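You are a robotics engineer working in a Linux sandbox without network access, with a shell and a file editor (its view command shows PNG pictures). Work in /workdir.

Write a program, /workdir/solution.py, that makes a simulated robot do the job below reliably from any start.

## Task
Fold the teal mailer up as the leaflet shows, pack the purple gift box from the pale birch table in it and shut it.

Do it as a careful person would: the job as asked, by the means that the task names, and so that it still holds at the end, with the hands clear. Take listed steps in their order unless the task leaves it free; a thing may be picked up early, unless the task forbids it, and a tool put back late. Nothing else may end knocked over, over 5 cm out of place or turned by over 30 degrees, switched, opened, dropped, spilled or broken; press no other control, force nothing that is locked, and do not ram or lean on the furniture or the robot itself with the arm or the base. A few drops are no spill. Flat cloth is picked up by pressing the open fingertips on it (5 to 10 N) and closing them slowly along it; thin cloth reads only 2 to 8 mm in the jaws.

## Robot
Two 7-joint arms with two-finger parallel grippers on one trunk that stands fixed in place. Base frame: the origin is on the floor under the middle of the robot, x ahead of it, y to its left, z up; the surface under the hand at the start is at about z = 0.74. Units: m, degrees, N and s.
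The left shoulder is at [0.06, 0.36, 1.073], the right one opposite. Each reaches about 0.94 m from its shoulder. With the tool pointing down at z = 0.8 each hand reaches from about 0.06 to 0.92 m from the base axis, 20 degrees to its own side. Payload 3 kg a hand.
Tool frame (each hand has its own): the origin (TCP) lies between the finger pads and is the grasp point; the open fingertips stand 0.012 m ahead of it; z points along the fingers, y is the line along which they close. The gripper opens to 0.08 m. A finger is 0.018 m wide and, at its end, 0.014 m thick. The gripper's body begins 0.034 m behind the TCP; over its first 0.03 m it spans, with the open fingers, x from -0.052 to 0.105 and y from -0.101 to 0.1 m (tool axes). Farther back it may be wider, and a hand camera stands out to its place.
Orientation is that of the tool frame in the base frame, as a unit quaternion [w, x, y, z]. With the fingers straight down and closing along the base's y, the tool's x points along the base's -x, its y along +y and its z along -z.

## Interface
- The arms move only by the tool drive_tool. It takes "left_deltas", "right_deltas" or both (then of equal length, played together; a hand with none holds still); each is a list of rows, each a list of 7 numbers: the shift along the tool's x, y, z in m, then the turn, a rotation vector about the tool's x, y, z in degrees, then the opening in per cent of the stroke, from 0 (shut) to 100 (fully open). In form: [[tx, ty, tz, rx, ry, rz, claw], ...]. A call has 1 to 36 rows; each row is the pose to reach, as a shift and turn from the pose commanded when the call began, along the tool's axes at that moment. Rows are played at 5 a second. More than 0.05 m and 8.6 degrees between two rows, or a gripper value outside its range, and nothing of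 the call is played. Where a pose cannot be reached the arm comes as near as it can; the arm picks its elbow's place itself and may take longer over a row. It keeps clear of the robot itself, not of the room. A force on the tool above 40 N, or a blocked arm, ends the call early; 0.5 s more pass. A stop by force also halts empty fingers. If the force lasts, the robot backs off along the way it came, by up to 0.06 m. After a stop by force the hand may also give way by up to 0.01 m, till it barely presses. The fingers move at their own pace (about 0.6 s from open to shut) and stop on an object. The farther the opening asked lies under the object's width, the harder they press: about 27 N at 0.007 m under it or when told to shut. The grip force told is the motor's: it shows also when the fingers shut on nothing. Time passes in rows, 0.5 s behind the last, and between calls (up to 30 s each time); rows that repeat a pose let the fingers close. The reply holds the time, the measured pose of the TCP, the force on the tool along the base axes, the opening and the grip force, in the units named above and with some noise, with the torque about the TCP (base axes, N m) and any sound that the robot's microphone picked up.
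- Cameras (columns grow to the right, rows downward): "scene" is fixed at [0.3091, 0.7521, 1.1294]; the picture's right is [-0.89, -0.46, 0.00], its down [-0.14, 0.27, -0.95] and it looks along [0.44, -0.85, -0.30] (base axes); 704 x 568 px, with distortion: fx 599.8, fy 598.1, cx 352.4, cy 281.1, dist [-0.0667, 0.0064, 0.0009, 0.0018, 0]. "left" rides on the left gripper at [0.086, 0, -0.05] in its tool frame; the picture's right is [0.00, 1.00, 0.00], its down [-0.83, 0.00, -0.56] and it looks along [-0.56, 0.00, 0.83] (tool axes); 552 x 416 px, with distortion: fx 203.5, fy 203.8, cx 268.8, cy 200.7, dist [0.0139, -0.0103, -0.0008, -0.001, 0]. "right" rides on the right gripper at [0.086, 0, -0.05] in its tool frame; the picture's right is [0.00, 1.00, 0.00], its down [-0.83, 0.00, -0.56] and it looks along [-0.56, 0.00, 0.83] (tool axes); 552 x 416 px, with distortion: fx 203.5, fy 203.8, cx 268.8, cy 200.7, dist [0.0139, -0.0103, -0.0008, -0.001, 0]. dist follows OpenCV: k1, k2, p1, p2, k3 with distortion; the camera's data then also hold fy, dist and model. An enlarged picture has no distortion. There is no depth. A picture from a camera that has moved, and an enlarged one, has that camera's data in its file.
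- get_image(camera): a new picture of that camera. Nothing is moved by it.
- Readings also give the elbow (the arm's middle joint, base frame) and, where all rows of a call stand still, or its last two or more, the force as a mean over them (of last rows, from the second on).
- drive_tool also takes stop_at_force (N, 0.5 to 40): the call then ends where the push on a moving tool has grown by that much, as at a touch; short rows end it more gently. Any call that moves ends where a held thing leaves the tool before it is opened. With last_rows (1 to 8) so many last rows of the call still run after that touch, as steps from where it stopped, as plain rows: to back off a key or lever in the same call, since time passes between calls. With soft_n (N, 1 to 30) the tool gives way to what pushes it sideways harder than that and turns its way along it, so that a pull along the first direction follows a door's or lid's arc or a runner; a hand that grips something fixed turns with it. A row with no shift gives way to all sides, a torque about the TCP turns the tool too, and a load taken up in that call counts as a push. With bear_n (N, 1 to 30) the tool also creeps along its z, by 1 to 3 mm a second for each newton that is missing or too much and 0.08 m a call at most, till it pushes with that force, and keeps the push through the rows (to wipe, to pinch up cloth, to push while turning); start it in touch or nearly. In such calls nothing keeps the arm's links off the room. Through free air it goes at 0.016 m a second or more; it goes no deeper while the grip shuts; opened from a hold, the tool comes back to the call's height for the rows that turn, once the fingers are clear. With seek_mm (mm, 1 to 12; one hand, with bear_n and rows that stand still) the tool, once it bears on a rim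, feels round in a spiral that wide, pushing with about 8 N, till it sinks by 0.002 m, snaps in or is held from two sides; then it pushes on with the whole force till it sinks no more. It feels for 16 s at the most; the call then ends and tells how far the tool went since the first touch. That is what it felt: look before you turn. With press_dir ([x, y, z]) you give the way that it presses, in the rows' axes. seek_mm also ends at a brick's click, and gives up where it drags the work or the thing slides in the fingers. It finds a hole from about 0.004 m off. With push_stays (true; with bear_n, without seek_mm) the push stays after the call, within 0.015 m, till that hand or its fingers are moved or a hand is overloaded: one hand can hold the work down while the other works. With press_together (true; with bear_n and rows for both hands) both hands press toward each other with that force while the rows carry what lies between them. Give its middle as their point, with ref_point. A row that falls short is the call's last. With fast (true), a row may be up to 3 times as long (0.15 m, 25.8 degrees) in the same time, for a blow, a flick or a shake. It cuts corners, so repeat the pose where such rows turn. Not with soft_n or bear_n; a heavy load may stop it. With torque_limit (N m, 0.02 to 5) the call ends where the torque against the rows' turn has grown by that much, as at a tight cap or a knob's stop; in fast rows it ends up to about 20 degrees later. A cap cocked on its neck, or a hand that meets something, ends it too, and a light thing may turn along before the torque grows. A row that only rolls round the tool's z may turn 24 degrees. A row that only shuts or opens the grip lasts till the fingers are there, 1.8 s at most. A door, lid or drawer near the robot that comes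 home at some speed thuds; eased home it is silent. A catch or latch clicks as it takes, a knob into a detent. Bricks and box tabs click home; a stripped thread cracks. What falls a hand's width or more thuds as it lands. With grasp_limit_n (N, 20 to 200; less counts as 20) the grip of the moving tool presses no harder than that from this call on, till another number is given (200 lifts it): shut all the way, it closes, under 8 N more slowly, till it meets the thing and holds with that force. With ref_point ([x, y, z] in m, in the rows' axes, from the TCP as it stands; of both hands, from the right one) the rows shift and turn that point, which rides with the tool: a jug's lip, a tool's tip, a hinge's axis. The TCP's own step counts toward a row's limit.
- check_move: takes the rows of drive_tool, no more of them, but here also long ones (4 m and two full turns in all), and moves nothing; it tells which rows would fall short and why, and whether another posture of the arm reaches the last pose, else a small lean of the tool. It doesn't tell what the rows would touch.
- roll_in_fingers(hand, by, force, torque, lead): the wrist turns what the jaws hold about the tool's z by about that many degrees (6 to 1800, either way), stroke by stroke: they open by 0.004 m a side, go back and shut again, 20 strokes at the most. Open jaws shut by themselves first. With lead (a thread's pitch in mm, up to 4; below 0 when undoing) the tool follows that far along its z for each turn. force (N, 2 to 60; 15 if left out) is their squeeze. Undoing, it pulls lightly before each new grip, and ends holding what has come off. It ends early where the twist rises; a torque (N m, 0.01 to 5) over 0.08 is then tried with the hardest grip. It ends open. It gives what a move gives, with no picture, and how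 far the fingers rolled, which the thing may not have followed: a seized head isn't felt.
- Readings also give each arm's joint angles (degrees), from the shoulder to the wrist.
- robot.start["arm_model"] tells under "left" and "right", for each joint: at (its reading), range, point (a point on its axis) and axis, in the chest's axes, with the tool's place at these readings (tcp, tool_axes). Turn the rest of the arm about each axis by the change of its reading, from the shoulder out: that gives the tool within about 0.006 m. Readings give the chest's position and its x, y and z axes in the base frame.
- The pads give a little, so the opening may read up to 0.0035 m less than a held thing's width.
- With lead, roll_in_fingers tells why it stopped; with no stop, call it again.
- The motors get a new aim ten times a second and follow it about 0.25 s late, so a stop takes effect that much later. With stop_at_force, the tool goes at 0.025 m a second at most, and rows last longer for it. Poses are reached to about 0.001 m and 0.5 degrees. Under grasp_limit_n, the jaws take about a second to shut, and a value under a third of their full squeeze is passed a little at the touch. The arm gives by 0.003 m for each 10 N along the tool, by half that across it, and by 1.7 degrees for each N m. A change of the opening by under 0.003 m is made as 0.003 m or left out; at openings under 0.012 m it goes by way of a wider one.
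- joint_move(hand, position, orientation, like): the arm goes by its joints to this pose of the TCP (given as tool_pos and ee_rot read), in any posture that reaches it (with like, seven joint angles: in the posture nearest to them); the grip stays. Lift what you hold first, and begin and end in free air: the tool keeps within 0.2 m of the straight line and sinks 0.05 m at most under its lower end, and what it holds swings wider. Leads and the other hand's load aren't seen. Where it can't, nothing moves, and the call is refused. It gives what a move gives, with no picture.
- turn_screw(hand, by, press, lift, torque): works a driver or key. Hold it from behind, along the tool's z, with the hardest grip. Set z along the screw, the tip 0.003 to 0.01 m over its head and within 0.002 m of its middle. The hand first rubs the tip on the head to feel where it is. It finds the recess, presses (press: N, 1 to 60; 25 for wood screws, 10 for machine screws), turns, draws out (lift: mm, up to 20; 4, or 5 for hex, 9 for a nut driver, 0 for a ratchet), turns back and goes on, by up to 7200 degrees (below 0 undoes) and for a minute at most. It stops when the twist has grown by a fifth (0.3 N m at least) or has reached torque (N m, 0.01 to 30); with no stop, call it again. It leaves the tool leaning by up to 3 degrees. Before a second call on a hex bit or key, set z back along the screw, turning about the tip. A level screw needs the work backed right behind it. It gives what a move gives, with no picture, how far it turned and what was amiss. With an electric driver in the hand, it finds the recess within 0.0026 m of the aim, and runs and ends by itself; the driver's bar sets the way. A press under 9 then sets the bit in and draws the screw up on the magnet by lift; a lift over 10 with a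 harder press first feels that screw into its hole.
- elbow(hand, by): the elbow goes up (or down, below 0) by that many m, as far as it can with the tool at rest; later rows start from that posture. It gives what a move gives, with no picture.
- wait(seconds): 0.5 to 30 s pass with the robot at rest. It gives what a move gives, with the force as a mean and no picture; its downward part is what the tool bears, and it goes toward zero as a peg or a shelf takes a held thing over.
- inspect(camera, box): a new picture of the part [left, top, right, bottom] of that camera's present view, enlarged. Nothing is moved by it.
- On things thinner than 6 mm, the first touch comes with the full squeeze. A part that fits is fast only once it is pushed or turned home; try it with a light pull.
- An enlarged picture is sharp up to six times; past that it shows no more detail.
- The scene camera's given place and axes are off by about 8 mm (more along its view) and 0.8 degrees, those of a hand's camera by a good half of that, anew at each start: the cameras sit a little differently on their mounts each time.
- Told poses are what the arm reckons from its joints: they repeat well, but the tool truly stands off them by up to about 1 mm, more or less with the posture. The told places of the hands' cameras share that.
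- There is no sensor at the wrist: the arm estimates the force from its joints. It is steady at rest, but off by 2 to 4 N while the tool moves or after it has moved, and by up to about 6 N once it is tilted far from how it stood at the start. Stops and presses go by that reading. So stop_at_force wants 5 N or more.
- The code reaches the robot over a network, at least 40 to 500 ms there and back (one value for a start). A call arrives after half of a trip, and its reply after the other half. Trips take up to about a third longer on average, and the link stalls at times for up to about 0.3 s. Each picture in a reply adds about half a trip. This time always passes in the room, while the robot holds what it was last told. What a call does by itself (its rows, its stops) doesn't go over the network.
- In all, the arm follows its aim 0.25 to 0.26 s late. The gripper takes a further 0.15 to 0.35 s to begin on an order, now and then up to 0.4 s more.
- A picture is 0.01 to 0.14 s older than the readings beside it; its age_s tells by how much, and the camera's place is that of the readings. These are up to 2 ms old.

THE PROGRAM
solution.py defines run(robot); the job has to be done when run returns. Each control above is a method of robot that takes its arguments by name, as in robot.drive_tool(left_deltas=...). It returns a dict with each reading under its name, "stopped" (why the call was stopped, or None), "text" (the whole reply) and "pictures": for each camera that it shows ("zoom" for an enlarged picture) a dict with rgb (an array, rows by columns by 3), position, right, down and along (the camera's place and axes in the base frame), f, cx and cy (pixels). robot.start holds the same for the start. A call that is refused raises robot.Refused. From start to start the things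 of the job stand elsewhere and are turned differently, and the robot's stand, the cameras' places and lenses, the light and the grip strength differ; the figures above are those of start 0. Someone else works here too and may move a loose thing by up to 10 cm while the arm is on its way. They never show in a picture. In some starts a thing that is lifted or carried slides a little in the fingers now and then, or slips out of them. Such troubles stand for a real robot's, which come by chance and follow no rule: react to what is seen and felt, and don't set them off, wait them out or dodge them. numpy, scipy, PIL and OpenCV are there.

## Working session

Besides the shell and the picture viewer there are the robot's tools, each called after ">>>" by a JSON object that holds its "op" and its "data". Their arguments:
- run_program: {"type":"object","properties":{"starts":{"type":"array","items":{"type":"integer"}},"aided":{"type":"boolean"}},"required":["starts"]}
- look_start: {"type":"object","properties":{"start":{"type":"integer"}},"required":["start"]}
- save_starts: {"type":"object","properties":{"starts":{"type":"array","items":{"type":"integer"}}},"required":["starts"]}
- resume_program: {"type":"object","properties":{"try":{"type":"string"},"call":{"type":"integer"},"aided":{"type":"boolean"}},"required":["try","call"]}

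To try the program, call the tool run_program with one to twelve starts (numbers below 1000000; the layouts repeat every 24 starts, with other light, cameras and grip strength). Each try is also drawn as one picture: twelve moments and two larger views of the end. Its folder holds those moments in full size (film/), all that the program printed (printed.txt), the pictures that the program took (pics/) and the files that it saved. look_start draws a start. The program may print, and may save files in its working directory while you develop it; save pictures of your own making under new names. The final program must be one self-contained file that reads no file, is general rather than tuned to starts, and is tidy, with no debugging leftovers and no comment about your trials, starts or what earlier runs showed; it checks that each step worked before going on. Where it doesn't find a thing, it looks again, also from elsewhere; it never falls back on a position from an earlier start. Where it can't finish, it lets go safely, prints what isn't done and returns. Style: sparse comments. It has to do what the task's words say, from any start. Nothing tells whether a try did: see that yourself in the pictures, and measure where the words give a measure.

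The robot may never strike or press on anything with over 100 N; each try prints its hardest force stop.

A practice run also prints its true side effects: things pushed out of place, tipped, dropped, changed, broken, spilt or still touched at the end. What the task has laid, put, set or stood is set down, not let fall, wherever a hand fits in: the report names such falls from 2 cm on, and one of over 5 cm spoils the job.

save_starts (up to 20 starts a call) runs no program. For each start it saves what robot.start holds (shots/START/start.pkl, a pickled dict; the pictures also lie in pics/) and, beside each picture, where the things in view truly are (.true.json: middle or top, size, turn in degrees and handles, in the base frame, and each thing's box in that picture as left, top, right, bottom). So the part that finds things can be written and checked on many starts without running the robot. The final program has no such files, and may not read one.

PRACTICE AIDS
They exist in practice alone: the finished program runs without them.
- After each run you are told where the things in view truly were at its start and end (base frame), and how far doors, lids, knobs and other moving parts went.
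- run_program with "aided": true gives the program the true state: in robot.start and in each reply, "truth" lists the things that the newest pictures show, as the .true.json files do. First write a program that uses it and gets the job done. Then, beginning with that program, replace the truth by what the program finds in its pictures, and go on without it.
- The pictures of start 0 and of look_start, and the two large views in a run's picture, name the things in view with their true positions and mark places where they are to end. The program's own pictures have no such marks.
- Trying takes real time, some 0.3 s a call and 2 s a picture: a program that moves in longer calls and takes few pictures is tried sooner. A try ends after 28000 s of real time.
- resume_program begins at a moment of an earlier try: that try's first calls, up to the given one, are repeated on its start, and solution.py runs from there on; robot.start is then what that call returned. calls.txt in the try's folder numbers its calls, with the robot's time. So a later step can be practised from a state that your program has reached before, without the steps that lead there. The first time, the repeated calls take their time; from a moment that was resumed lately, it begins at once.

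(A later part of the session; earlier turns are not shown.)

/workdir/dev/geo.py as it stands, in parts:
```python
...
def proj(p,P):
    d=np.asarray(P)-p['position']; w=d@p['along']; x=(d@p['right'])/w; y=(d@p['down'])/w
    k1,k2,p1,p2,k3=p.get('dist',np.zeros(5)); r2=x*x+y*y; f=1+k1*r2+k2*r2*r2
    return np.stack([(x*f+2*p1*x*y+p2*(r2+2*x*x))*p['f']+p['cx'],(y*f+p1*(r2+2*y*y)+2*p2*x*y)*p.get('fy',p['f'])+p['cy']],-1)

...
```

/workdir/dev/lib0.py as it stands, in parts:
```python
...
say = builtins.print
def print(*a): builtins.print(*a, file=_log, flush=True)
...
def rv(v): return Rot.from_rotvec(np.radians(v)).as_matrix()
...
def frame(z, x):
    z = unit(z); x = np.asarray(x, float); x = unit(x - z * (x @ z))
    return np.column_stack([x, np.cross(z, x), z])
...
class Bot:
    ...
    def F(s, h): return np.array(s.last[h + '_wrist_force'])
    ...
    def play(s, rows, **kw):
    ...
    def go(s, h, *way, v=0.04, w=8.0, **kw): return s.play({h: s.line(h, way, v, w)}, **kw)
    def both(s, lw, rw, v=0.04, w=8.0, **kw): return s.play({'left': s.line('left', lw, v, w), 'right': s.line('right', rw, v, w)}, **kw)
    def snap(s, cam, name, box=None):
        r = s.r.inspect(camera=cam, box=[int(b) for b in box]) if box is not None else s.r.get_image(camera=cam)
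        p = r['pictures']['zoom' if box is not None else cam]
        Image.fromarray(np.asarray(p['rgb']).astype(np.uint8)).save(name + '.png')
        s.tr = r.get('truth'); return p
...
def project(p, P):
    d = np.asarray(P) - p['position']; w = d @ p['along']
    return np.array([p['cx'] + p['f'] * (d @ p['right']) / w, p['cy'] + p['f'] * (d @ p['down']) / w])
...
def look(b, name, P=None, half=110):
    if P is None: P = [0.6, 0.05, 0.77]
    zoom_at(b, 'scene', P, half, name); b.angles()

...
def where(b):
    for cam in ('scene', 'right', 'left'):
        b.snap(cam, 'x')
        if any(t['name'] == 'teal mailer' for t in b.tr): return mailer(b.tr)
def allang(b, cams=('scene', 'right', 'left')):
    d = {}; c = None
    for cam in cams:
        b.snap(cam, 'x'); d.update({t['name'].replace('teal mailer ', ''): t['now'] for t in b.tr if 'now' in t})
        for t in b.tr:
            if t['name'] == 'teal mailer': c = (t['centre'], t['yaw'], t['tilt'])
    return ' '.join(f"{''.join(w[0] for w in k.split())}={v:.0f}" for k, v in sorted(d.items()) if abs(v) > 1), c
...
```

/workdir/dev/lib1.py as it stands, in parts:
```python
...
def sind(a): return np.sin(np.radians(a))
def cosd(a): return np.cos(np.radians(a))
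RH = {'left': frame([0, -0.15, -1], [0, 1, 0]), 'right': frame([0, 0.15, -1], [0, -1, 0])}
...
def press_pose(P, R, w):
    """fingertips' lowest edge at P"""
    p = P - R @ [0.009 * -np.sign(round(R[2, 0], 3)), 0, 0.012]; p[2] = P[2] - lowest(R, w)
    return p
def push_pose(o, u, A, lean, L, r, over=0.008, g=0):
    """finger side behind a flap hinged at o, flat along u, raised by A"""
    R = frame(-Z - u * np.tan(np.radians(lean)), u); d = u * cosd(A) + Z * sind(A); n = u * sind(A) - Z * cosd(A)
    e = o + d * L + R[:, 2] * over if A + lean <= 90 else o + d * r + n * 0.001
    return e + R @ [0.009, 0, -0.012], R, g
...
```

```bash
cd /workdir; cat dev/geo.py; cat dev/mont.py; cat runs/022_start0/calls.txt | tail -8 | cut -c1-150; python3 dev/mont.py 022 1 700 'c1.png'
```

```text
import numpy as np, cv2, pickle, itertools
from scipy.spatial.transform import Rotation as Rot
from scipy.spatial import ConvexHull
np.set_printoptions(precision=4, suppress=True, linewidth=200)
def rv(v): return Rot.from_rotvec(np.radians(v)).as_matrix()
def unit(v): v=np.asarray(v,float); return v/np.linalg.norm(v)
def frame(z,x):
    z=unit(z); x=np.asarray(x,float); x=unit(x-z*(x@z)); return np.column_stack([x,np.cross(z,x),z])
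def q2R(q): return Rot.from_quat([q[1], q[2], q[3], q[0]]).as_matrix()
def box(x,y,z): return np.array(list(itertools.product(x,y,z)),float)
def cyl(a,b,r,n=12):
    a=np.array(a,float);b=np.array(b,float); d=unit(b-a); F=frame(d,[0.3,0.5,0.81]); t=np.arange(n)*2*np.pi/n
    ring=r*(np.outer(np.cos(t),F[:,0])+np.outer(np.sin(t),F[:,1])); return np.vstack([a+ring,b+ring])
CAMR=np.array([[0,1,0],[-0.83,0,-0.56],[-0.56,0,0.83]]).T
def hand(w):
    P={}
    for s,n in((1,'f+'),(-1,'f-')):
        o=w/2
        P[n+'tip']=box((-0.009,0.009),(s*o,s*(o+0.0135)),(0.012,-0.006))
        P[n]=np.vstack([box((-0.009,0.009),(s*(o+0.006),s*(o+0.0135)),(-0.005,)),box((-0.0105,0.0105),(s*(o+0.012),s*(o+0.026)),(-0.024,)),box((-0.0105,0.0105),(s*(o+0.004),s*(o+0.026)),(-0.036,))])
    P['body']=np.vstack([box((-0.016,0.016),(-0.098,0.098),(-0.034,)),box((-0.02,0.02),(-0.102,0.102),(-0.045,)),box((-0.027,0.027),(-0.102,0.102),(-0.085,)),box((-0.031,0.031),(-0.09,0.09),(-0.105,))])
    P['blk']=box((-0.052,-0.025),(-0.02,0.02),(-0.046,-0.09))
    P['cam']=box((-0.0125,0.0125),(-0.0125,0.0125),(-0.027,-0.002))@CAMR.T+[0.086,0,-0.05]
    P['stalk']=cyl([0.03,0,-0.1],[0.09,0,-0.062],0.006,6)
    P['pilot']=box((-0.04,0.04),(-0.09,-0.03),(-0.105,-0.145))
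    P['cable']=box((-0.015,0.015),(0.03,0.102),(-0.1,-0.127))
    P['l7']=cyl([0,0,-0.1],[0,0,-0.16],0.045)
    return P
AM=pickle.load(open('/workdir/shots/0/start.pkl','rb'))['arm_model']
CH=np.array([0,0,1.0731])
def fk(h,q):
    m=AM[h]; R=np.eye(3); t=np.zeros(3); pts=[];axs=[];Ts=[]
    for i in range(7):
        a=R@unit(m['axis'][i]); p=R@np.array(m['point'][i])+t
        pts.append(p+CH); axs.append(a)
        Q=Rot.from_rotvec(a*np.radians(q[i]-m['at'][i])).as_matrix()
        R=Q@R; t=Q@(t-p)+p
    Rt=Rot.from_matrix(np.array(m['tool_axes']).T).as_matrix()
    return R@np.array(m['tcp'])+t+CH, R@Rt, np.array(pts), np.array(axs)
def ik(h,p,R,q0=None,it=100):
    m=AM[h]; q=np.array(m['at'] if q0 is None else q0,float); rg=np.array(m['range']); mid=rg.mean(1); half=(rg[:,1]-rg[:,0])/2
    for k in range(it):
        pp,RR,pts,axs=fk(h,q)
        e=np.r_[p-pp,0.3*Rot.from_matrix(R@RR.T).as_rotvec()]
        J=np.vstack([np.cross(axs,pp-pts).T,0.3*axs.T])
        n=np.linalg.norm(e)
        if n>0.1:e*=0.1/n
        Ji=J.T@np.linalg.inv(J@J.T+1e-4*np.eye(6))
        u=(q-mid)/half
        dq=Ji@e+(np.eye(7)-Ji@J)@(-0.15*u**5-0.02*np.radians(q-m['at'])*[0,0,1,0,0,0,0])*(k<it-10)
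        q=np.clip(q+np.degrees(dq),rg[:,0],rg[:,1])
        if n<2e-4 and np.abs(dq).max()<2e-3:break
    return q,n,np.min(np.minimum(q-rg[:,0],rg[:,1]-q))
def links(h,q):
    p,R,pts,axs=fk(h,q); P={}
    w=pts[5]; f=p-R[:,2]*0.207; a6=axs[5]
    P['l6']=np.vstack([cyl(f+R[:,2]*0.05,f-R[:,2]*0.075,0.046),cyl(w-a6*0.05,w+a6*0.05,0.05)])
    d=unit(w-pts[3]); sg=1
    P['l5']=np.vstack([cyl(w,w+sg*a6*0.125,0.05),cyl(w-d*0.2,w-d*0.2+sg*a6*0.08,0.04)])
    P['l5b']=cyl(w-d*0.15,pts[3],0.06)
    u=R@unit([1,-1,0])
    return P
def proj(p,P):
    d=np.asarray(P)-p['position']; w=d@p['along']; x=(d@p['right'])/w; y=(d@p['down'])/w
    k1,k2,p1,p2,k3=p.get('dist',np.zeros(5)); r2=x*x+y*y; f=1+k1*r2+k2*r2*r2
    return np.stack([(x*f+2*p1*x*y+p2*(r2+2*x*x))*p['f']+p['cx'],(y*f+p1*(r2+2*y*y)+2*p2*x*y)*p.get('fy',p['f'])+p['cy']],-1)

from scipy.optimize import nnls
def dist(A,B):
    ca,cb=A.mean(0),B.mean(0)
    g=np.linalg.norm(ca-cb)-np.linalg.norm(A-ca,axis=1).max()-np.linalg.norm(B-cb,axis=1).max()
    if g>0.04: return g
    W=30.0; na,nb=len(A),len(B)
    Mx=np.vstack([np.hstack([(A-ca).T,-(B-ca).T]),W*np.r_[np.ones(na),np.zeros(nb)],W*np.r_[np.zeros(na),np.ones(nb)]])
    x,r=nnls(Mx,np.array([0,0,0,W,W]),maxiter=2000); return np.linalg.norm(Mx[:3]@x)
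def world(h,p,R,w=0.0,arm=True,q0=None):
    P={k:v@R.T+p for k,v in hand(w).items()}; info=None
    if arm:
        q,e,mg=ik(h,p,R,q0); P.update(links(h,q)); info=(q.round(0),round(e,4),round(mg))
    return P,info
def closest(A,B,n=3):
    return [(round(1000*d,1),a,b) for d,a,b in sorted((dist(A[a],B[b]),a,b) for a in A for b in B)[:n]]
def low(A,n=3): return sorted((round(float(v[:,2].min()-0.74)*1000,1),k) for k,v in A.items() if not k.startswith('f'))[:n]
import sys, cv2, numpy as np, glob, os
def mont(files, out, cols=3, w=640):
    ims=[]
    for f in files:
        im=cv2.imread(f); h=int(im.shape[0]*w/im.shape[1]); im=cv2.resize(im,(w,h),interpolation=cv2.INTER_AREA if w<im.shape[1] else cv2.INTER_CUBIC)
        cv2.putText(im,os.path.basename(f)[:-4],(4,18),0,0.6,(0,255,255),2); ims.append(im)
    h=max(i.shape[0] for i in ims)
    ims=[cv2.copyMakeBorder(i,0,h-i.shape[0],0,0,0) for i in ims]
    while len(ims)%cols: ims.append(np.zeros_like(ims[0]))
    cv2.imwrite(out,np.vstack([np.hstack(ims[i:i+cols]) for i in range(0,len(ims),cols)]))
if __name__=='__main__':
    d=sorted(glob.glob('/workdir/runs/*'))[-1] if sys.argv[1]=='last' else glob.glob('/workdir/runs/'+sys.argv[1]+'*')[0]
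    cols=int(sys.argv[2]); w=int(sys.argv[3]); fs=[]
    for p in sys.argv[4:]: fs+=sorted(glob.glob(d+'/'+p+'.png'))
    print(d,len(fs)); mont(fs,'/workdir/tmp/m.png',cols,w)
45 62.0 s get_image
46 62.4 s get_image
47 65.1 s drive_tool
48 66.9 s drive_tool
49 67.0 s get_image
50 67.4 s get_image
51 67.7 s get_image
52 68.1 s inspect
/workdir/runs/022_start0 0Traceback (most recent call last):
  File "/workdir/dev/mont.py", line 15, in <module>
    print(d,len(fs)); mont(fs,'/workdir/tmp/m.png',cols,w)
                      ~~~~^^^^^^^^^^^^^^^^^^^^^^^^^^^^^^^^
  File "/workdir/dev/mont.py", line 7, in mont
    h=max(i.shape[0] for i in ims)
ValueError: max() iterable argument is empty
```

View /workdir/tmp/m.png

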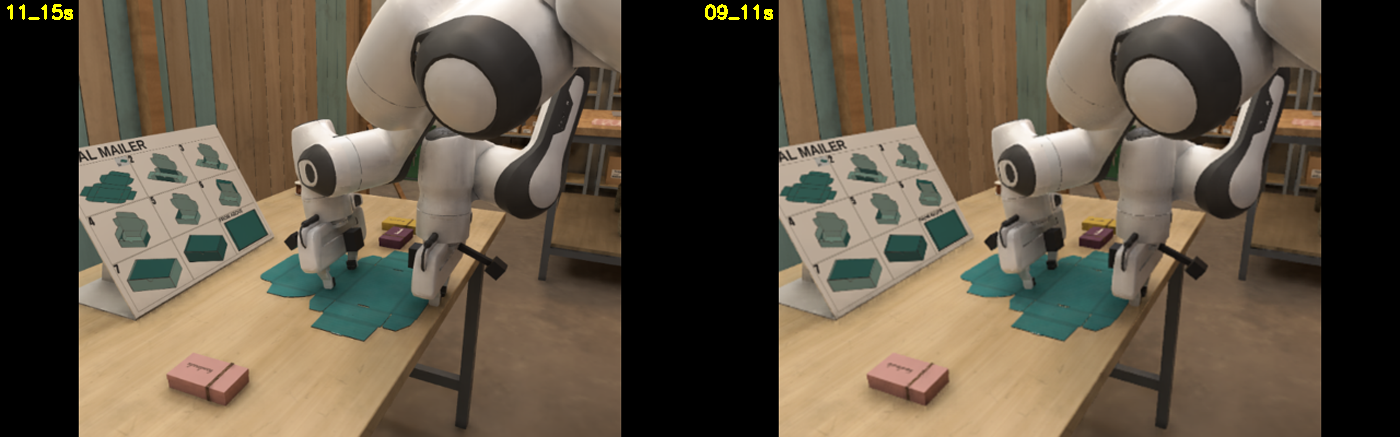

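```bash
cd /workdir; cat > dev/e15.py <<'EOF'
def main(robot):
    b = Bot(robot); xe = 0.48
    c, M = where(b); W = lambda x, y, z: c + M @ np.array([x, y, z])
    Rr = M @ frame([0, np.tan(np.radians(20)), -1], [0, -1, 0]); pr = press_pose(W(0.03, -0.02, 0.002), Rr, 0.05)
    o = W(-0.055, 0.051, 0.001); u = M @ [0, 1, 0]
    at = lambda A, lean, r: push_pose(o, u, A, lean, 0.182, r)
    p, R, g = at(0, 25, 0)
    b.both([(p + u * 0.02 + Z * 0.08, R, 0), (p + u * 0.02 - Z * 0.004,)], [(pr + Z * 0.09, Rr, 62), (pr + Z * 0.004,)])
    b.both([(p + u * 0.002 - Z * 0.004,)], [(pr - Z * 0.006,)], v=0.0025)
    b.play({'left': [at(a, 25, 0) for a in np.linspace(0, 15, 9)]}); say(15, b.F('left'), *allang(b))
    b.play({'left': [at(a, 25, 0) for a in np.linspace(15, 64, 15)]}); say(64, b.F('left'), *allang(b))
    b.play({'left': [at(*q) for q in np.linspace((66, 25, 0.174), (85, 45, 0.15), 8)]}); say(85, b.F('left'), *allang(b))
    b.play({'left': [at(*q) for q in np.linspace((85, 45, 0.15), (88, 45, 0.035), 20)]}); say(88, b.F('left'), *allang(b))
    prev = 88
    for A in (110, 120, 130, 140, 146, 152):
        b.play({'left': [at(a, 45, 0.035) for a in np.linspace(prev, A, int((A - prev) / 4) + 2)]}); prev = A
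        say(A, b.F('left'), b.F('right'), *allang(b))
    look(b, 'c0', W(0, 0, 0.04), 130)
    b.play({'left': [at(a, 45, 0.035) for a in np.arange(150, 65, -10)]})
    b.go('left', (b.cmd['left'][0] + u * 0.08 + Z * 0.02,), (b.cmd['left'][0] + u * 0.22 + Z * 0.12, RH['left']))
    b.go('right', (b.cmd['right'][0] + Z * 0.03,), (b.cmd['right'][0] + Z * 0.08 - u * 0.02,), (b.cmd['right'][0] + Z * 0.15 - u * 0.15,))
    say(*allang(b)); look(b, 'c1', W(0, 0, 0.04), 130)
EOF
cat dev/lib0.py dev/lib1.py dev/e15.py > solution.py
```

```text
(no output)
```

>>> {"op": "resume_program", "data": {"try": "022_start0", "call": 52, "aided": true}}

```text
start 0: the program ran to its end; ended at 104 s after 40 calls; force stops 1, the hardest at 41 N; side effects: po box is still touched; po box lid is still touched; po box flap is still touched; picture: runs/023_start0/film.png
truly, at the start (base frame, m): teal mailer middle [0.604, 0.042, 0.741], turned -89.0 degrees; gift box middle [0.67, -0.192, 0.75], turned -89.0 degrees; teal mailer inside top [0.608, 0.042, 0.742], turned -89.0 degrees; gift box middle [0.69, -0.28, 0.75], turned 3.0 degrees; teal mailer left inner wall middle [0.602, 0.198, 0.741], turned to 0.0 degrees (shut 90.0, open 0.0); teal mailer left wall top middle [0.602, 0.174, 0.741], turned to 0.0 degrees (shut 90.0, open 0.0); teal mailer right inner wall middle [0.605, -0.114, 0.741], turned to 0.0 degrees (shut 90.0, open 0.0); teal mailer left outer wall middle [0.603, 0.15, 0.741], turned to -0.0 degrees (shut 90.0, open 0.0); teal mailer right wall top middle [0.605, -0.091, 0.741], turned to 0.0 degrees (shut 90.0, open 0.0); teal mailer left back ear middle [0.674, 0.147, 0.741], turned to 0.0 degrees (shut 90.0, open 0.0); teal mailer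 left front ear middle [0.531, 0.146, 0.741], turned to -0.0 degrees (shut 90.0, open 0.0); teal mailer right outer wall middle [0.605, -0.066, 0.741], turned to -0.0 degrees (shut 90.0, open 0.0); gift box middle [0.69, 0.4, 0.75], turned 5.0 degrees; teal mailer right front ear middle [0.533, -0.064, 0.741], turned to -0.0 degrees (shut 90.0, open 0.0); teal mailer right back ear middle [0.676, -0.063, 0.741], turned to 0.0 degrees (shut 90.0, open 0.0); teal mailer left lid wing middle [0.75, 0.136, 0.741], turned to 0.0 degrees (shut 90.0, open 0.0)
truly, at the end (base frame, m): teal mailer middle [0.526, 0.004, 0.741], turned 16.0 degrees; teal mailer inside top [0.525, 0.008, 0.742], turned 16.0 degrees; teal mailer left lid wing middle [0.419, 0.041, 0.783], turned to 0.0 degrees (shut 90.0, open 0.0); teal mailer front wall middle [0.54, -0.047, 0.763], turned to 83.7 degrees (shut 90.0, open 0.0); teal mailer left back ear middle [0.405, 0.045, 0.74], turned to 0.0 degrees (shut 90.0, open 0.0); teal mailer lid middle [0.508, 0.067, 0.782], turned to 126.1 degrees (shut 90.0, open 0.0); teal mailer back wall middle [0.506, 0.074, 0.741], turned to -0.0 degrees (shut 90.0, open 0.0); teal mailer tuck flap middle [0.518, 0.032, 0.839], turned to -14.3 degrees (shut 90.0, open 0.0); teal mailer right outer wall middle [0.63, 0.033, 0.742], turned to 0.0 degrees (shut 90.0, open 0.0); teal mailer right lid wing middle [0.598, 0.091, 0.784], turned to 0.0 degrees (shut 90.0, open 0.0); teal mailer right front ear middle [0.642, -0.022, 0.762], turned to -8.1 degrees (shut 90.0, open 0.0); teal mailer left outer wall middle [0.422, -0.025, 0.741], turned to -0.2 degrees (shut 90.0, open 0.0); teal mailer right back ear middle [0.608, 0.101, 0.742], turned to 0.0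 degrees (shut 90.0, open 0.0); teal mailer right wall top middle [0.653, 0.04, 0.742], turned to -0.0 degrees (shut 90.0, open 0.0); teal mailer left wall top middle [0.398, -0.032, 0.74], turned to -0.0 degrees (shut 90.0, open 0.0); teal mailer left front ear middle [0.44, -0.078, 0.761], turned to -8.1 degrees (shut 90.0, open 0.0)
truly, parts that move: teal mailer left inner wall turns from 90 (shut) to 0 (open) degrees: 0 at the start, 0 to 0 on the way, 0 at the end; teal mailer left wall top turns from 90 (shut) to 0 (open) degrees: 0 at the start, 0 to 0 on the way, -0 at the end; teal mailer right inner wall turns from 90 (shut) to 0 (open) degrees: 0 at the start, 0 to 0.1 on the way, 0.1 at the end; teal mailer left outer wall turns from 90 (shut) to 0 (open) degrees: -0 at the start, -0.2 to -0 on the way, -0.2 at the end; teal mailer right wall top turns from 90 (shut) to 0 (open) degrees: 0 at the start, 0 to 0 on the way, -0 at the end; teal mailer left back ear turns from 90 (shut) to 0 (open) degrees: 0 at the start, 0 to 0 on the way, 0 at the end; teal mailer left front ear turns from 90 (shut) to 0 (open) degrees: -0 at the start, -23.7 to -0 on the way, -8.1 at the end; teal mailer right outer wall turns from 90 (shut) to 0 (open) degrees: -0 at the start, -0 to 0.2 on the way, 0 at the end
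15 [-0.3  2.2 -2. ] bw=8 fw=84 lfe=-8 l=8 rfe=-8 tf=2 ([0.504, 0.031, 0.741], 0.0, 0)
64 [-0.2  2.2 -1.5] bw=52 fw=84 lfe=-8 l=15 rfe=-8 tf=4 ([0.504, 0.031, 0.741], -1.0, 0)
85 [ 0.4  3.5 -0.2] bw=75 fw=84 lfe=-8 l=13 rfe=-8 tf=2 ([0.504, 0.031, 0.741], -1.0, 0)
88 [-3.7 17.7 11.4] bw=16 fw=84 l=119 rfe=-8 tf=-15 ([0.507, 0.025, 0.741], 2.0, 0)
110 [-5.  14.7  6.6] [ 4.1 -8.4 10.9] bw=12 fw=84 l=121 rfe=-8 tf=-19 ([0.514, 0.015, 0.741], 8.0, 0)
120 [-5.  15.4  6.2] [  4.2 -10.   10.7] bw=7 fw=84 lfe=-8 l=123 rfe=-8 tf=-19 ([0.517, 0.01, 0.741], 12.0, 0)
130 [-4.9 16.6  4.6] [  4.2 -11.   10.6] bw=2 fw=84 lfe=-8 l=127 rfe=-8 tf=-19 ([0.519, 0.008, 0.741], 14.0, 0)
140 [-10.   22.5  16.7] [  5.8 -12.   10.3] fw=84 lfe=-8 l=128 rfe=-8 tf=-19 ([0.52, 0.007, 0.741], 15.0, 0)
146 [-10.1  25.4  23.3] [  6.4 -12.6   9.9] fw=84 lfe=-8 l=128 rfe=-8 tf=-19 ([0.52, 0.006, 0.741], 15.0, 0)
ABORT stopped in row 3 (left hand): the force on the tool passed its limit at 41 N (the readings are from after the stop); the commanded pose is now the measured one
```

```bash
cd /workdir; cat > dev/e16.py <<'EOF'
import pickle
def main(robot):
    b = Bot(robot); out = []
    c, M = where(b)
    R = rv([0, 0, 0]) @ frame([-0.56, 0, -0.83], [-1, 0, 0])
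    b.go('right', (np.array([0.55, -0.35, 1.0]),))
    for P in ([0.62, 0.10, 0.74], [0.76, 0.08, 0.74]):
        R = frame([-0.4, 0, -1], [-1, 0, 0])
        p = np.array(P) + [-0.04, 0, 0.25] - R @ [0.086, 0, -0.05]
        try: b.go('left', (p, R, 100))
        except SystemError as e: say(e)
        pic = b.snap('left', 'full%d' % len(out)); out.append(dict(pic))
        for q in ([-0.13, -0.04], [-0.13, 0.06], [-0.07, 0.14], [-0.05, 0.21], [0, -0.06], [0, 0.05]):
            u, v = project(pic, c + M @ [*q, 0])
            if 70 < u < 480 and 55 < v < 360: out.append(dict(b.snap('left', 'z%d' % len(out), [u - 69, v - 52, u + 69, v + 52])))
    pickle.dump((out, c, M), open('o.pkl', 'wb'))
EOF
cat dev/lib0.py dev/lib1.py dev/e16.py > solution.py
```

```text
(no output)
```

>>> {"op": "run_program", "data": {"starts": [0], "aided": true}}

```text
start 0: the program ran to its end; ended at 9 s after 16 calls; force stops 0; side effects: none; picture: runs/024_start0/film.png
truly, at the start (base frame, m): teal mailer middle [0.604, 0.042, 0.741], turned -89.0 degrees; gift box middle [0.67, -0.192, 0.75], turned -89.0 degrees; teal mailer inside top [0.608, 0.042, 0.742], turned -89.0 degrees; gift box middle [0.69, -0.28, 0.75], turned 3.0 degrees; teal mailer left inner wall middle [0.602, 0.198, 0.741], turned to 0.0 degrees (shut 90.0, open 0.0); teal mailer left wall top middle [0.602, 0.174, 0.741], turned to 0.0 degrees (shut 90.0, open 0.0); teal mailer right inner wall middle [0.605, -0.114, 0.741], turned to 0.0 degrees (shut 90.0, open 0.0); teal mailer left outer wall middle [0.603, 0.15, 0.741], turned to -0.0 degrees (shut 90.0, open 0.0); teal mailer right wall top middle [0.605, -0.091, 0.741], turned to 0.0 degrees (shut 90.0, open 0.0);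 teal mailer left back ear middle [0.674, 0.147, 0.741], turned to 0.0 degrees (shut 90.0, open 0.0); teal mailer left front ear middle [0.531, 0.146, 0.741], turned to -0.0 degrees (shut 90.0, open 0.0); teal mailer right outer wall middle [0.605, -0.066, 0.741], turned to -0.0 degrees (shut 90.0, open 0.0); gift box middle [0.69, 0.4, 0.75], turned 5.0 degrees; teal mailer right front ear middle [0.533, -0.064, 0.741], turned to -0.0 degrees (shut 90.0, open 0.0); teal mailer right back ear middle [0.676, -0.063, 0.741], turned to 0.0 degrees (shut 90.0, open 0.0); teal mailer left lid wing middle [0.75, 0.136, 0.741], turned to 0.0 degrees (shut 90.0, open 0.0)
truly, at the end (base frame, m): teal mailer middle [0.604, 0.042, 0.741], turned -89.0 degrees; gift box middle [0.67, -0.192, 0.75], turned -89.0 degrees; teal mailer inside top [0.608, 0.042, 0.742], turned -89.0 degrees; teal mailer lid middle [0.749, 0.043, 0.741], turned to -0.0 degrees (shut 90.0, open 0.0); teal mailer left lid wing middle [0.75, 0.136, 0.741], turned to 0.0 degrees (shut 90.0, open 0.0); teal mailer back wall middle [0.677, 0.042, 0.741], turned to -0.0 degrees (shut 90.0, open 0.0); teal mailer left back ear middle [0.674, 0.147, 0.741], turned to 0.0 degrees (shut 90.0, open 0.0); teal mailer tuck flap middle [0.817, 0.044, 0.741], turned to -0.0 degrees (shut 90.0, open 0.0); teal mailer right lid wing middle [0.752, -0.05, 0.741], turned to 0.0 degrees (shut 90.0, open 0.0); teal mailer left outer wall middle [0.603, 0.15, 0.741], turned to -0.0 degrees (shut 90.0, open 0.0); teal mailer left wall top middle [0.602, 0.174, 0.741], turned to 0.0 degrees (shut 90.0, open 0.0); teal mailer right back ear middle [0.676, -0.063, 0.741], turned to 0.0 degrees (shut 90.0, open 0.0); teal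 mailer left inner wall middle [0.602, 0.198, 0.741], turned to 0.0 degrees (shut 90.0, open 0.0); teal mailer right outer wall middle [0.605, -0.066, 0.741], turned to -0.0 degrees (shut 90.0, open 0.0); teal mailer front wall middle [0.531, 0.041, 0.741], turned to 0.0 degrees (shut 90.0, open 0.0); teal mailer left front ear middle [0.531, 0.146, 0.741], turned to -0.0 degrees (shut 90.0, open 0.0)
truly, parts that move: teal mailer left inner wall turns from 90 (shut) to 0 (open) degrees: 0 at the start, 0 to 0 on the way, 0 at the end; teal mailer left wall top turns from 90 (shut) to 0 (open) degrees: 0 at the start, 0 to 0 on the way, 0 at the end; teal mailer right inner wall turns from 90 (shut) to 0 (open) degrees: 0 at the start, 0 to 0 on the way, 0 at the end; teal mailer left outer wall turns from 90 (shut) to 0 (open) degrees: -0 at the start, -0 to -0 on the way, -0 at the end; teal mailer right wall top turns from 90 (shut) to 0 (open) degrees: 0 at the start, 0 to 0 on the way, 0 at the end; teal mailer left back ear turns from 90 (shut) to 0 (open) degrees: 0 at the start, 0 to 0 on the way, 0 at the end; teal mailer left front ear turns from 90 (shut) to 0 (open) degrees: -0 at the start, -0 to -0 on the way, -0 at the end; teal mailer right outer wall turns from 90 (shut) to 0 (open) degrees: -0 at the start, -0 to -0 on the way, -0 at the end
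left hand out of reach, approached as far as the arm can: row 3 (row 3: the arm is stretched; short by 0.012 m and 0.0 degrees)
```

```bash
cd /workdir; ls runs/024_start0; cat > dev/ortho.py <<'EOF'
import sys; sys.path.insert(0,'/workdir/dev')
from geo import *
out,c,M=pickle.load(open('/workdir/runs/024_start0/o.pkl','rb'))
s=3600; xs=np.arange(-0.2,0.03,1/s); ys=np.arange(0.25,-0.11,-1/s)
X,Y=np.meshgrid(xs,ys); P=c+np.stack([X,Y,0*X+0.002],-1)@M.T
img=np.zeros(X.shape+(3,),np.uint8)
for p in sorted(out,key=lambda p:p['f']):
    p={k:(np.array(v) if k not in('model',) and v is not None else v) for k,v in p.items()}
    if p.get('dist') is None: p.pop('dist',None)
    if p['position'][0]>0.65 and p['f']<300: continue
    uv=proj(p,P).astype(np.float32); im=cv2.remap(np.ascontiguousarray(p['rgb'][...,::-1]),uv[...,0],uv[...,1],cv2.INTER_LINEAR)
    h,w=p['rgb'].shape[:2]; ok=(uv[...,0]>1)&(uv[...,0]<w-2)&(uv[...,1]>1)&(uv[...,1]<h-2)
    if p['position'][0]>0.65: ok&=Y>0.1
    else: ok&=(Y<=0.1)|(p['f']<300)
    img[ok]=im[ok]
img=np.clip(img*1.5,0,255).astype(np.uint8)
for x in np.arange(-0.2,0.03,0.02):
    for y in np.arange(-0.1,0.25,0.02): cv2.circle(img,(int((x+0.2)*s),int((0.25-y)*s)),2,(0,0,255),-1)
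    cv2.putText(img,'%d'%round(x*1000),(int((x+0.2)*s)-12,14),0,0.45,(0,255,255),1)
for y in np.arange(-0.1,0.25,0.02): cv2.putText(img,'%d'%round(y*1000),(2,int((0.25-y)*s)+4),0,0.45,(0,255,255),1)
cv2.imwrite('/workdir/tmp/m.png',img); print(img.shape,out[0].keys(),out[1].keys())
EOF
python3 dev/ortho.py
```

```text
calls.txt
film
film.png
full0.png
full7.png
log.txt
o.pkl
pics
printed.txt
solution.py
x.png
z1.png
z10.png
z11.png
z2.png
z3.png
z4.png
z5.png
z6.png
z8.png
z9.png
(1296, 828, 3) dict_keys(['position', 'right', 'down', 'along', 'f', 'cx', 'cy', 'fy', 'dist', 'model', 'age_s', 'rgb']) dict_keys(['position', 'right', 'down', 'along', 'f', 'cx', 'cy', 'age_s', 'rgb'])
```

View /workdir/tmp/m.png

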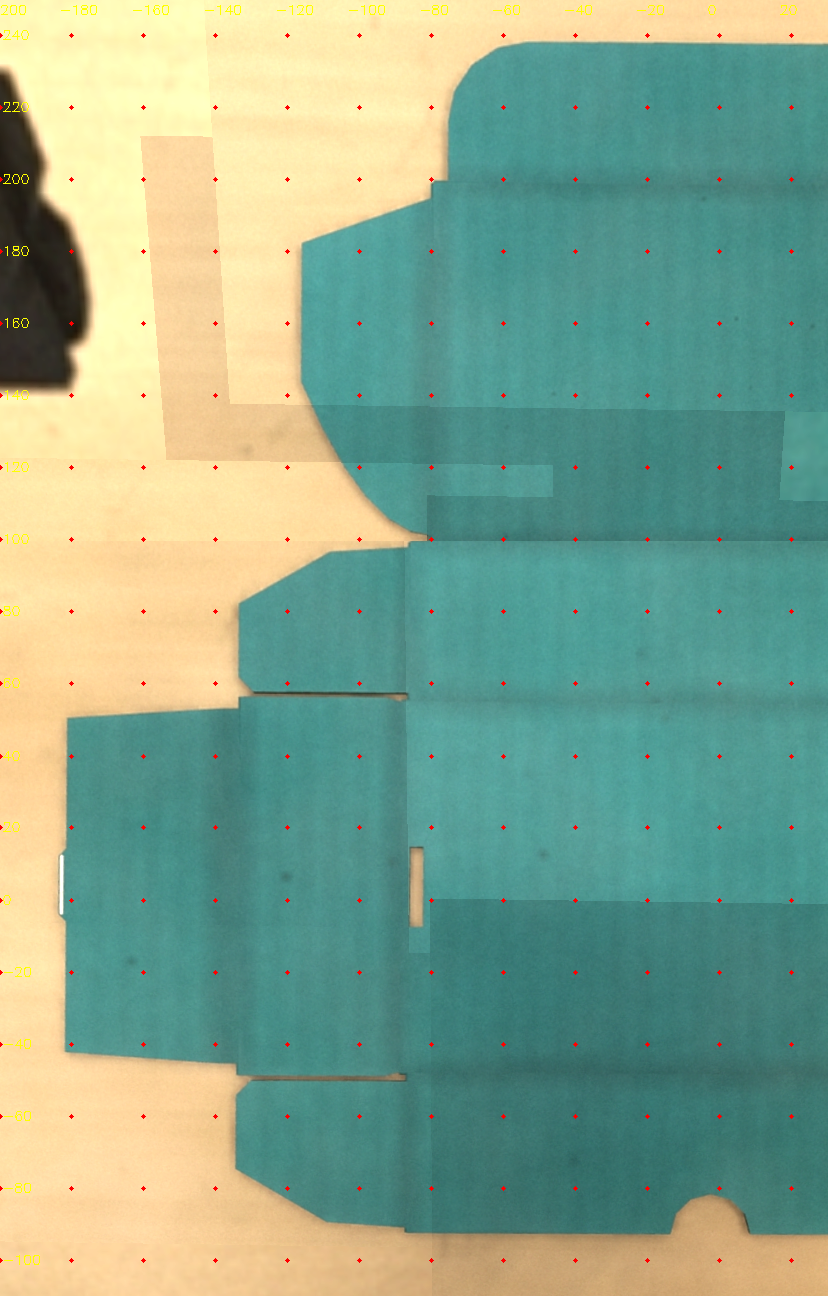

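```bash
cd /workdir; cat >> dev/lib1.py <<'EOF'
def edge_pose(R, local, P, g=0):
    """tool pose that puts the tool point `local` at P"""
    return P - R @ np.asarray(local, float), R, g
EOF
cat > dev/e17.py <<'EOF'
def main(robot):
    b = Bot(robot); xe = 0.48
    c, M = where(b); W = lambda x, y, z: c + M @ np.array([x, y, z])
    Rr = M @ frame([0, np.tan(np.radians(20)), -1], [0, -1, 0]); pr = press_pose(W(0.03, -0.02, 0.002), Rr, 0.05)
    o = W(-0.05, 0.051, 0.001); u = M @ [0, 1, 0]
    at = lambda A, lean, r: push_pose(o, u, A, lean, 0.181, r)
    p, R, g = at(0, 25, 0)
    b.both([(p + u * 0.02 + Z * 0.08, R, 0), (p + u * 0.02 - Z * 0.004,)], [(pr + Z * 0.09, Rr, 62), (pr + Z * 0.004,)])
    b.both([(p + u * 0.002 - Z * 0.004,)], [(pr - Z * 0.006,)], v=0.0025)
    b.play({'left': [at(a, 25, 0) for a in np.linspace(0, 15, 6)] + [at(a, 25, 0.173) for a in np.linspace(20, 110, 19)]}); say(110, b.F('left'), *allang(b))
    b.play({'left': [at(a, 25, 0.173) for a in np.linspace(105, 45, 7)]}); say('free', *allang(b))
    R = frame(-Z - u * np.tan(np.radians(45)), u)
    arc = lambda A, r: o + r * (u * cosd(A) + Z * sind(A)) + 0.001 * (u * sind(A) - Z * cosd(A))
    blk = lambda A: edge_pose(R, (-0.052, 0, -0.046), arc(A, 0.108)); tip = lambda A: edge_pose(R, (-0.009, 0, 0.012), arc(A, 0.036))
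    b.go('left', (b.cmd['left'][0] + u * 0.05,), (blk(55)[0] + u * 0.09, R), (blk(55)[0] + u * 0.03, R))
    b.go('left', blk(55), v=0.008)
    b.play({'left': [blk(a) for a in np.linspace(55, 80, 8)]}); say(80, b.F('left'), *allang(b))
    prev = 82
    for A in (100, 120, 130, 140, 146, 152):
        b.play({'left': [tip(a) for a in np.linspace(prev, A, int((A - prev) / 4) + 2)]}); prev = A
        say(A, b.F('left'), b.F('right'), *allang(b))
        if np.linalg.norm(b.F('left')) > 22: break
    look(b, 'c0', W(0, 0, 0.04), 130)
    b.play({'left': [tip(a) for a in np.arange(prev, 65, -10)]})
    b.go('left', (b.cmd['left'][0] + u * 0.08 + Z * 0.02,), (b.cmd['left'][0] + u * 0.22 + Z * 0.12, RH['left']))
    b.go('right', (b.cmd['right'][0] + Z * 0.03,), (b.cmd['right'][0] + Z * 0.08 - u * 0.02,), (b.cmd['right'][0] + Z * 0.15 - u * 0.15,))
    say(*allang(b)); look(b, 'c1', W(0, 0, 0.04), 130)
EOF
cat dev/lib0.py dev/lib1.py dev/e17.py > solution.py
```

```text
(no output)
```

>>> {"op": "resume_program", "data": {"try": "022_start0", "call": 52, "aided": true}}

```text
start 0: the program ran to its end; ended at 77 s after 4 calls; force stops 0; side effects: po box is still touched; po box flap is still touched; picture: runs/025_start0/film.png
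truly, at the start (base frame, m): teal mailer middle [0.604, 0.042, 0.741], turned -89.0 degrees; gift box middle [0.67, -0.192, 0.75], turned -89.0 degrees; teal mailer inside top [0.608, 0.042, 0.742], turned -89.0 degrees; gift box middle [0.69, -0.28, 0.75], turned 3.0 degrees; teal mailer left inner wall middle [0.602, 0.198, 0.741], turned to 0.0 degrees (shut 90.0, open 0.0); teal mailer left wall top middle [0.602, 0.174, 0.741], turned to 0.0 degrees (shut 90.0, open 0.0); teal mailer right inner wall middle [0.605, -0.114, 0.741], turned to 0.0 degrees (shut 90.0, open 0.0); teal mailer left outer wall middle [0.603, 0.15, 0.741], turned to -0.0 degrees (shut 90.0, open 0.0); teal mailer right wall top middle [0.605, -0.091, 0.741], turned to 0.0 degrees (shut 90.0, open 0.0); teal mailer left back ear middle [0.674, 0.147, 0.741], turned to 0.0 degrees (shut 90.0, open 0.0); teal mailer left front ear middle [0.531, 0.146, 0.741], turned to -0.0 degrees (shut 90.0, open 0.0); teal mailer right outer wall middle [0.605, -0.066, 0.741], turned to -0.0 degrees (shut 90.0, open 0.0); gift box middle [0.69, 0.4, 0.75], turned 5.0 degrees; teal mailer right front ear middle [0.533, -0.064, 0.741], turned to -0.0 degrees (shut 90.0, open 0.0); teal mailer right back ear middle [0.676, -0.063, 0.741], turned to 0.0 degrees (shut 90.0, open 0.0); teal mailer left lid wing middle [0.75, 0.136, 0.741], turned to 0.0 degrees (shut 90.0, open 0.0)
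truly, at the end (base frame, m): teal mailer middle [0.504, 0.031, 0.741], turned -1.0 degrees; gift box middle [0.67, -0.192, 0.75], turned -89.0 degrees; teal mailer inside top [0.504, 0.035, 0.742], turned -1.0 degrees; teal mailer front wall middle [0.503, -0.022, 0.763], turned to 84.1 degrees (shut 90.0, open 0.0); teal mailer tuck flap middle [0.504, 0.09, 0.902], turned to 4.0 degrees (shut 90.0, open 0.0); teal mailer back wall middle [0.504, 0.087, 0.762], turned to 76.0 degrees (shut 90.0, open 0.0); teal mailer right outer wall middle [0.612, 0.03, 0.741], turned to 0.0 degrees (shut 90.0, open 0.0); teal mailer right front ear middle [0.608, -0.026, 0.761], turned to -8.1 degrees (shut 90.0, open 0.0); teal mailer left lid wing middle [0.411, 0.093, 0.836], turned to 0.0 degrees (shut 90.0, open 0.0); teal mailer lid middle [0.504, 0.092, 0.834], turned to 14.5 degrees (shut 90.0, open 0.0); teal mailer right back ear middle [0.609, 0.086, 0.761], turned to 0.0 degrees (shut 90.0, open 0.0); teal mailer right wall top middle [0.636, 0.029, 0.741], turned to -0.0 degrees (shut 90.0, open 0.0); teal mailer right lid wing middle [0.597, 0.091, 0.836], turned to 0.0 degrees (shut 90.0, open 0.0); teal mailer right inner wall middle [0.66, 0.029, 0.741], turned to 0.1 degrees (shut 90.0, open 0.0); teal mailer left outer wall middle [0.396, 0.032, 0.741], turned to -0.0 degrees (shut 90.0, open 0.0); teal mailer left front ear middle [0.398, -0.024, 0.761], turned to -8.1 degrees (shut 90.0, open 0.0)
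truly, parts that move: teal mailer left inner wall turns from 90 (shut) to 0 (open) degrees: 0 at the start, 0 to 0 on the way, 0 at the end; teal mailer left wall top turns from 90 (shut) to 0 (open) degrees: 0 at the start, 0 to 0 on the way, -0 at the end; teal mailer right inner wall turns from 90 (shut) to 0 (open) degrees: 0 at the start, 0 to 0.1 on the way, 0.1 at the end; teal mailer left outer wall turns from 90 (shut) to 0 (open) degrees: -0 at the start, -0 to -0 on the way, -0 at the end; teal mailer right wall top turns from 90 (shut) to 0 (open) degrees: 0 at the start, 0 to 0 on the way, -0 at the end; teal mailer left back ear turns from 90 (shut) to 0 (open) degrees: 0 at the start, 0 to 0 on the way, 0 at the end; teal mailer left front ear turns from 90 (shut) to 0 (open) degrees: -0 at the start, -8.1 to -0 on the way, -8.1 at the end; teal mailer right outer wall turns from 90 (shut) to 0 (open) degrees: -0 at the start, -0 to -0 on the way, 0 at the end
ABORT left hand out of reach, approached as far as the arm can: row 21 (row 21: the arm would meet the other arm; short by 0.007 m and 0.0 degrees)
```

```bash
cd /workdir; sed -i 's/np.linspace(20, 110, 19)\]}); say(110/np.linspace(20, 86, 14)]}); say(86/; s/np.linspace(105, 45, 7)/np.linspace(80, 35, 6)/; s/blk(55)/blk(40)/g; s/np.linspace(55, 80, 8)/np.linspace(40, 80, 12)/' dev/e17.py; cat dev/lib0.py dev/lib1.py dev/e17.py > solution.py; tail -3 runs/025_start0/calls.txt
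```

```text
54 70.5 s drive_tool
55 72.6 s drive_tool
56 77.4 s drive_tool
```

>>> {"op": "resume_program", "data": {"try": "022_start0", "call": 52, "aided": true}}

```text
start 0: the program ran to its end; ended at 113 s after 51 calls; force stops 0; side effects: none; picture: runs/026_start0/film.png
truly, at the start (base frame, m): teal mailer middle [0.604, 0.042, 0.741], turned -89.0 degrees; gift box middle [0.67, -0.192, 0.75], turned -89.0 degrees; teal mailer inside top [0.608, 0.042, 0.742], turned -89.0 degrees; gift box middle [0.69, -0.28, 0.75], turned 3.0 degrees; teal mailer left inner wall middle [0.602, 0.198, 0.741], turned to 0.0 degrees (shut 90.0, open 0.0); teal mailer left wall top middle [0.602, 0.174, 0.741], turned to 0.0 degrees (shut 90.0, open 0.0); teal mailer right inner wall middle [0.605, -0.114, 0.741], turned to 0.0 degrees (shut 90.0, open 0.0); teal mailer left outer wall middle [0.603, 0.15, 0.741], turned to -0.0 degrees (shut 90.0, open 0.0); teal mailer right wall top middle [0.605, -0.091, 0.741], turned to 0.0 degrees (shut 90.0, open 0.0); teal mailer left back ear middle [0.674, 0.147, 0.741], turned to 0.0 degrees (shut 90.0, open 0.0); teal mailer left front ear middle [0.531, 0.146, 0.741], turned to -0.0 degrees (shut 90.0, open 0.0); teal mailer right outer wall middle [0.605, -0.066, 0.741], turned to -0.0 degrees (shut 90.0, open 0.0); gift box middle [0.69, 0.4, 0.75], turned 5.0 degrees; teal mailer right front ear middle [0.533, -0.064, 0.741], turned to -0.0 degrees (shut 90.0, open 0.0); teal mailer right back ear middle [0.676, -0.063, 0.741], turned to 0.0 degrees (shut 90.0, open 0.0); teal mailer left lid wing middle [0.75, 0.136, 0.741], turned to 0.0 degrees (shut 90.0, open 0.0)
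truly, at the end (base frame, m): teal mailer middle [0.505, 0.03, 0.741], turned 0.0 degrees; gift box middle [0.67, -0.192, 0.75], turned -89.0 degrees; teal mailer inside top [0.505, 0.034, 0.742], turned 0.0 degrees; teal mailer tuck flap middle [0.506, 0.16, 0.88], turned to 1.4 degrees (shut 90.0, open 0.0); teal mailer front wall middle [0.504, -0.023, 0.763], turned to 84.1 degrees (shut 90.0, open 0.0); teal mailer right front ear middle [0.609, -0.027, 0.761], turned to -8.1 degrees (shut 90.0, open 0.0); teal mailer left front ear middle [0.4, -0.025, 0.761], turned to -8.1 degrees (shut 90.0, open 0.0); teal mailer left lid wing middle [0.412, 0.122, 0.826], turned to 0.0 degrees (shut 90.0, open 0.0); teal mailer lid middle [0.505, 0.12, 0.824], turned to -23.4 degrees (shut 90.0, open 0.0); teal mailer right outer wall middle [0.613, 0.03, 0.741], turned to 0.0 degrees (shut 90.0, open 0.0); teal mailer right wall top middle [0.637, 0.029, 0.741], turned to -0.0 degrees (shut 90.0, open 0.0); teal mailer right lid wing middle [0.598, 0.121, 0.826], turned to 0.0 degrees (shut 90.0, open 0.0); teal mailer back wall middle [0.505, 0.086, 0.763], turned to 77.5 degrees (shut 90.0, open 0.0); teal mailer right inner wall middle [0.661, 0.029, 0.741], turned to 0.1 degrees (shut 90.0, open 0.0); teal mailer left outer wall middle [0.397, 0.031, 0.741], turned to -0.0 degrees (shut 90.0, open 0.0); teal mailer right back ear middle [0.61, 0.085, 0.761], turned to -0.2 degrees (shut 90.0, open 0.0)
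truly, parts that move: teal mailer left inner wall turns from 90 (shut) to 0 (open) degrees: 0 at the start, 0 to 0 on the way, 0 at the end; teal mailer left wall top turns from 90 (shut) to 0 (open) degrees: 0 at the start, 0 to 0 on the way, -0 at the end; teal mailer right inner wall turns from 90 (shut) to 0 (open) degrees: 0 at the start, 0 to 0.1 on the way, 0.1 at the end; teal mailer left outer wall turns from 90 (shut) to 0 (open) degrees: -0 at the start, -0 to -0 on the way, -0 at the end; teal mailer right wall top turns from 90 (shut) to 0 (open) degrees: 0 at the start, 0 to 0 on the way, -0 at the end; teal mailer left back ear turns from 90 (shut) to 0 (open) degrees: 0 at the start, -10.2 to 0 on the way, -0.2 at the end; teal mailer left front ear turns from 90 (shut) to 0 (open) degrees: -0 at the start, -8.1 to -0 on the way, -8.1 at the end; teal mailer right outer wall turns from 90 (shut) to 0 (open) degrees: -0 at the start, -0 to -0 on the way, 0 at the end
86 [ 0.   2.2 -1.2] bw=74 fw=84 lfe=-8 l=15 rfe=-8 tf=4 ([0.504, 0.031, 0.741], -1.0, 0)
free bw=33 fw=84 lfe=-8 l=4 rfe=-8 tf=1 ([0.504, 0.031, 0.741], -1.0, 0)
80 [ 1.   2.5 -0.2] bw=75 fw=84 l=8 rfe=-8 tf=1 ([0.504, 0.031, 0.741], -1.0, 0)
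100 [0.1 3.3 0.2] [-1.6 -0.5 13. ] bw=98 fw=84 l=4 rfe=-8 ([0.504, 0.031, 0.741], 0.0, 0)
120 [0.5 6.5 2.1] [-1.9 -0.8 13.1] bw=115 fw=84 lfe=-8 l=-5 rfe=-8 ([0.504, 0.031, 0.741], 0.0, 0)
130 [-2.7  8.6  6.4] [-1.4 -2.4 13. ] bw=122 fw=84 lfe=-8 l=-19 rfe=-8 ([0.505, 0.03, 0.741], 0.0, 0)
140 [0.8 8.6 6.5] [-1.3 -3.  13.2] bw=133 fw=84 lfe=-8 l=-40 rfe=-8 ([0.505, 0.03, 0.741], 0.0, 0)
146 [ 0.7  8.9 15.2] [-0.9 -2.8 13. ] bw=136 fw=84 lfe=-8 l=-45 rfe=-8 ([0.505, 0.03, 0.741], 0.0, 0)
152 [-2.3 10.9 21.7] [-0.3 -3.1 12.7] bw=142 fw=84 lbe=-9 lfe=-8 l=-55 rbe=-9 rfe=-8 ([0.505, 0.03, 0.741], 0.0, 0)
bw=78 fw=84 lfe=-8 l=-23 rfe=-8 tf=1 ([0.505, 0.03, 0.741], 0.0, 0)
```

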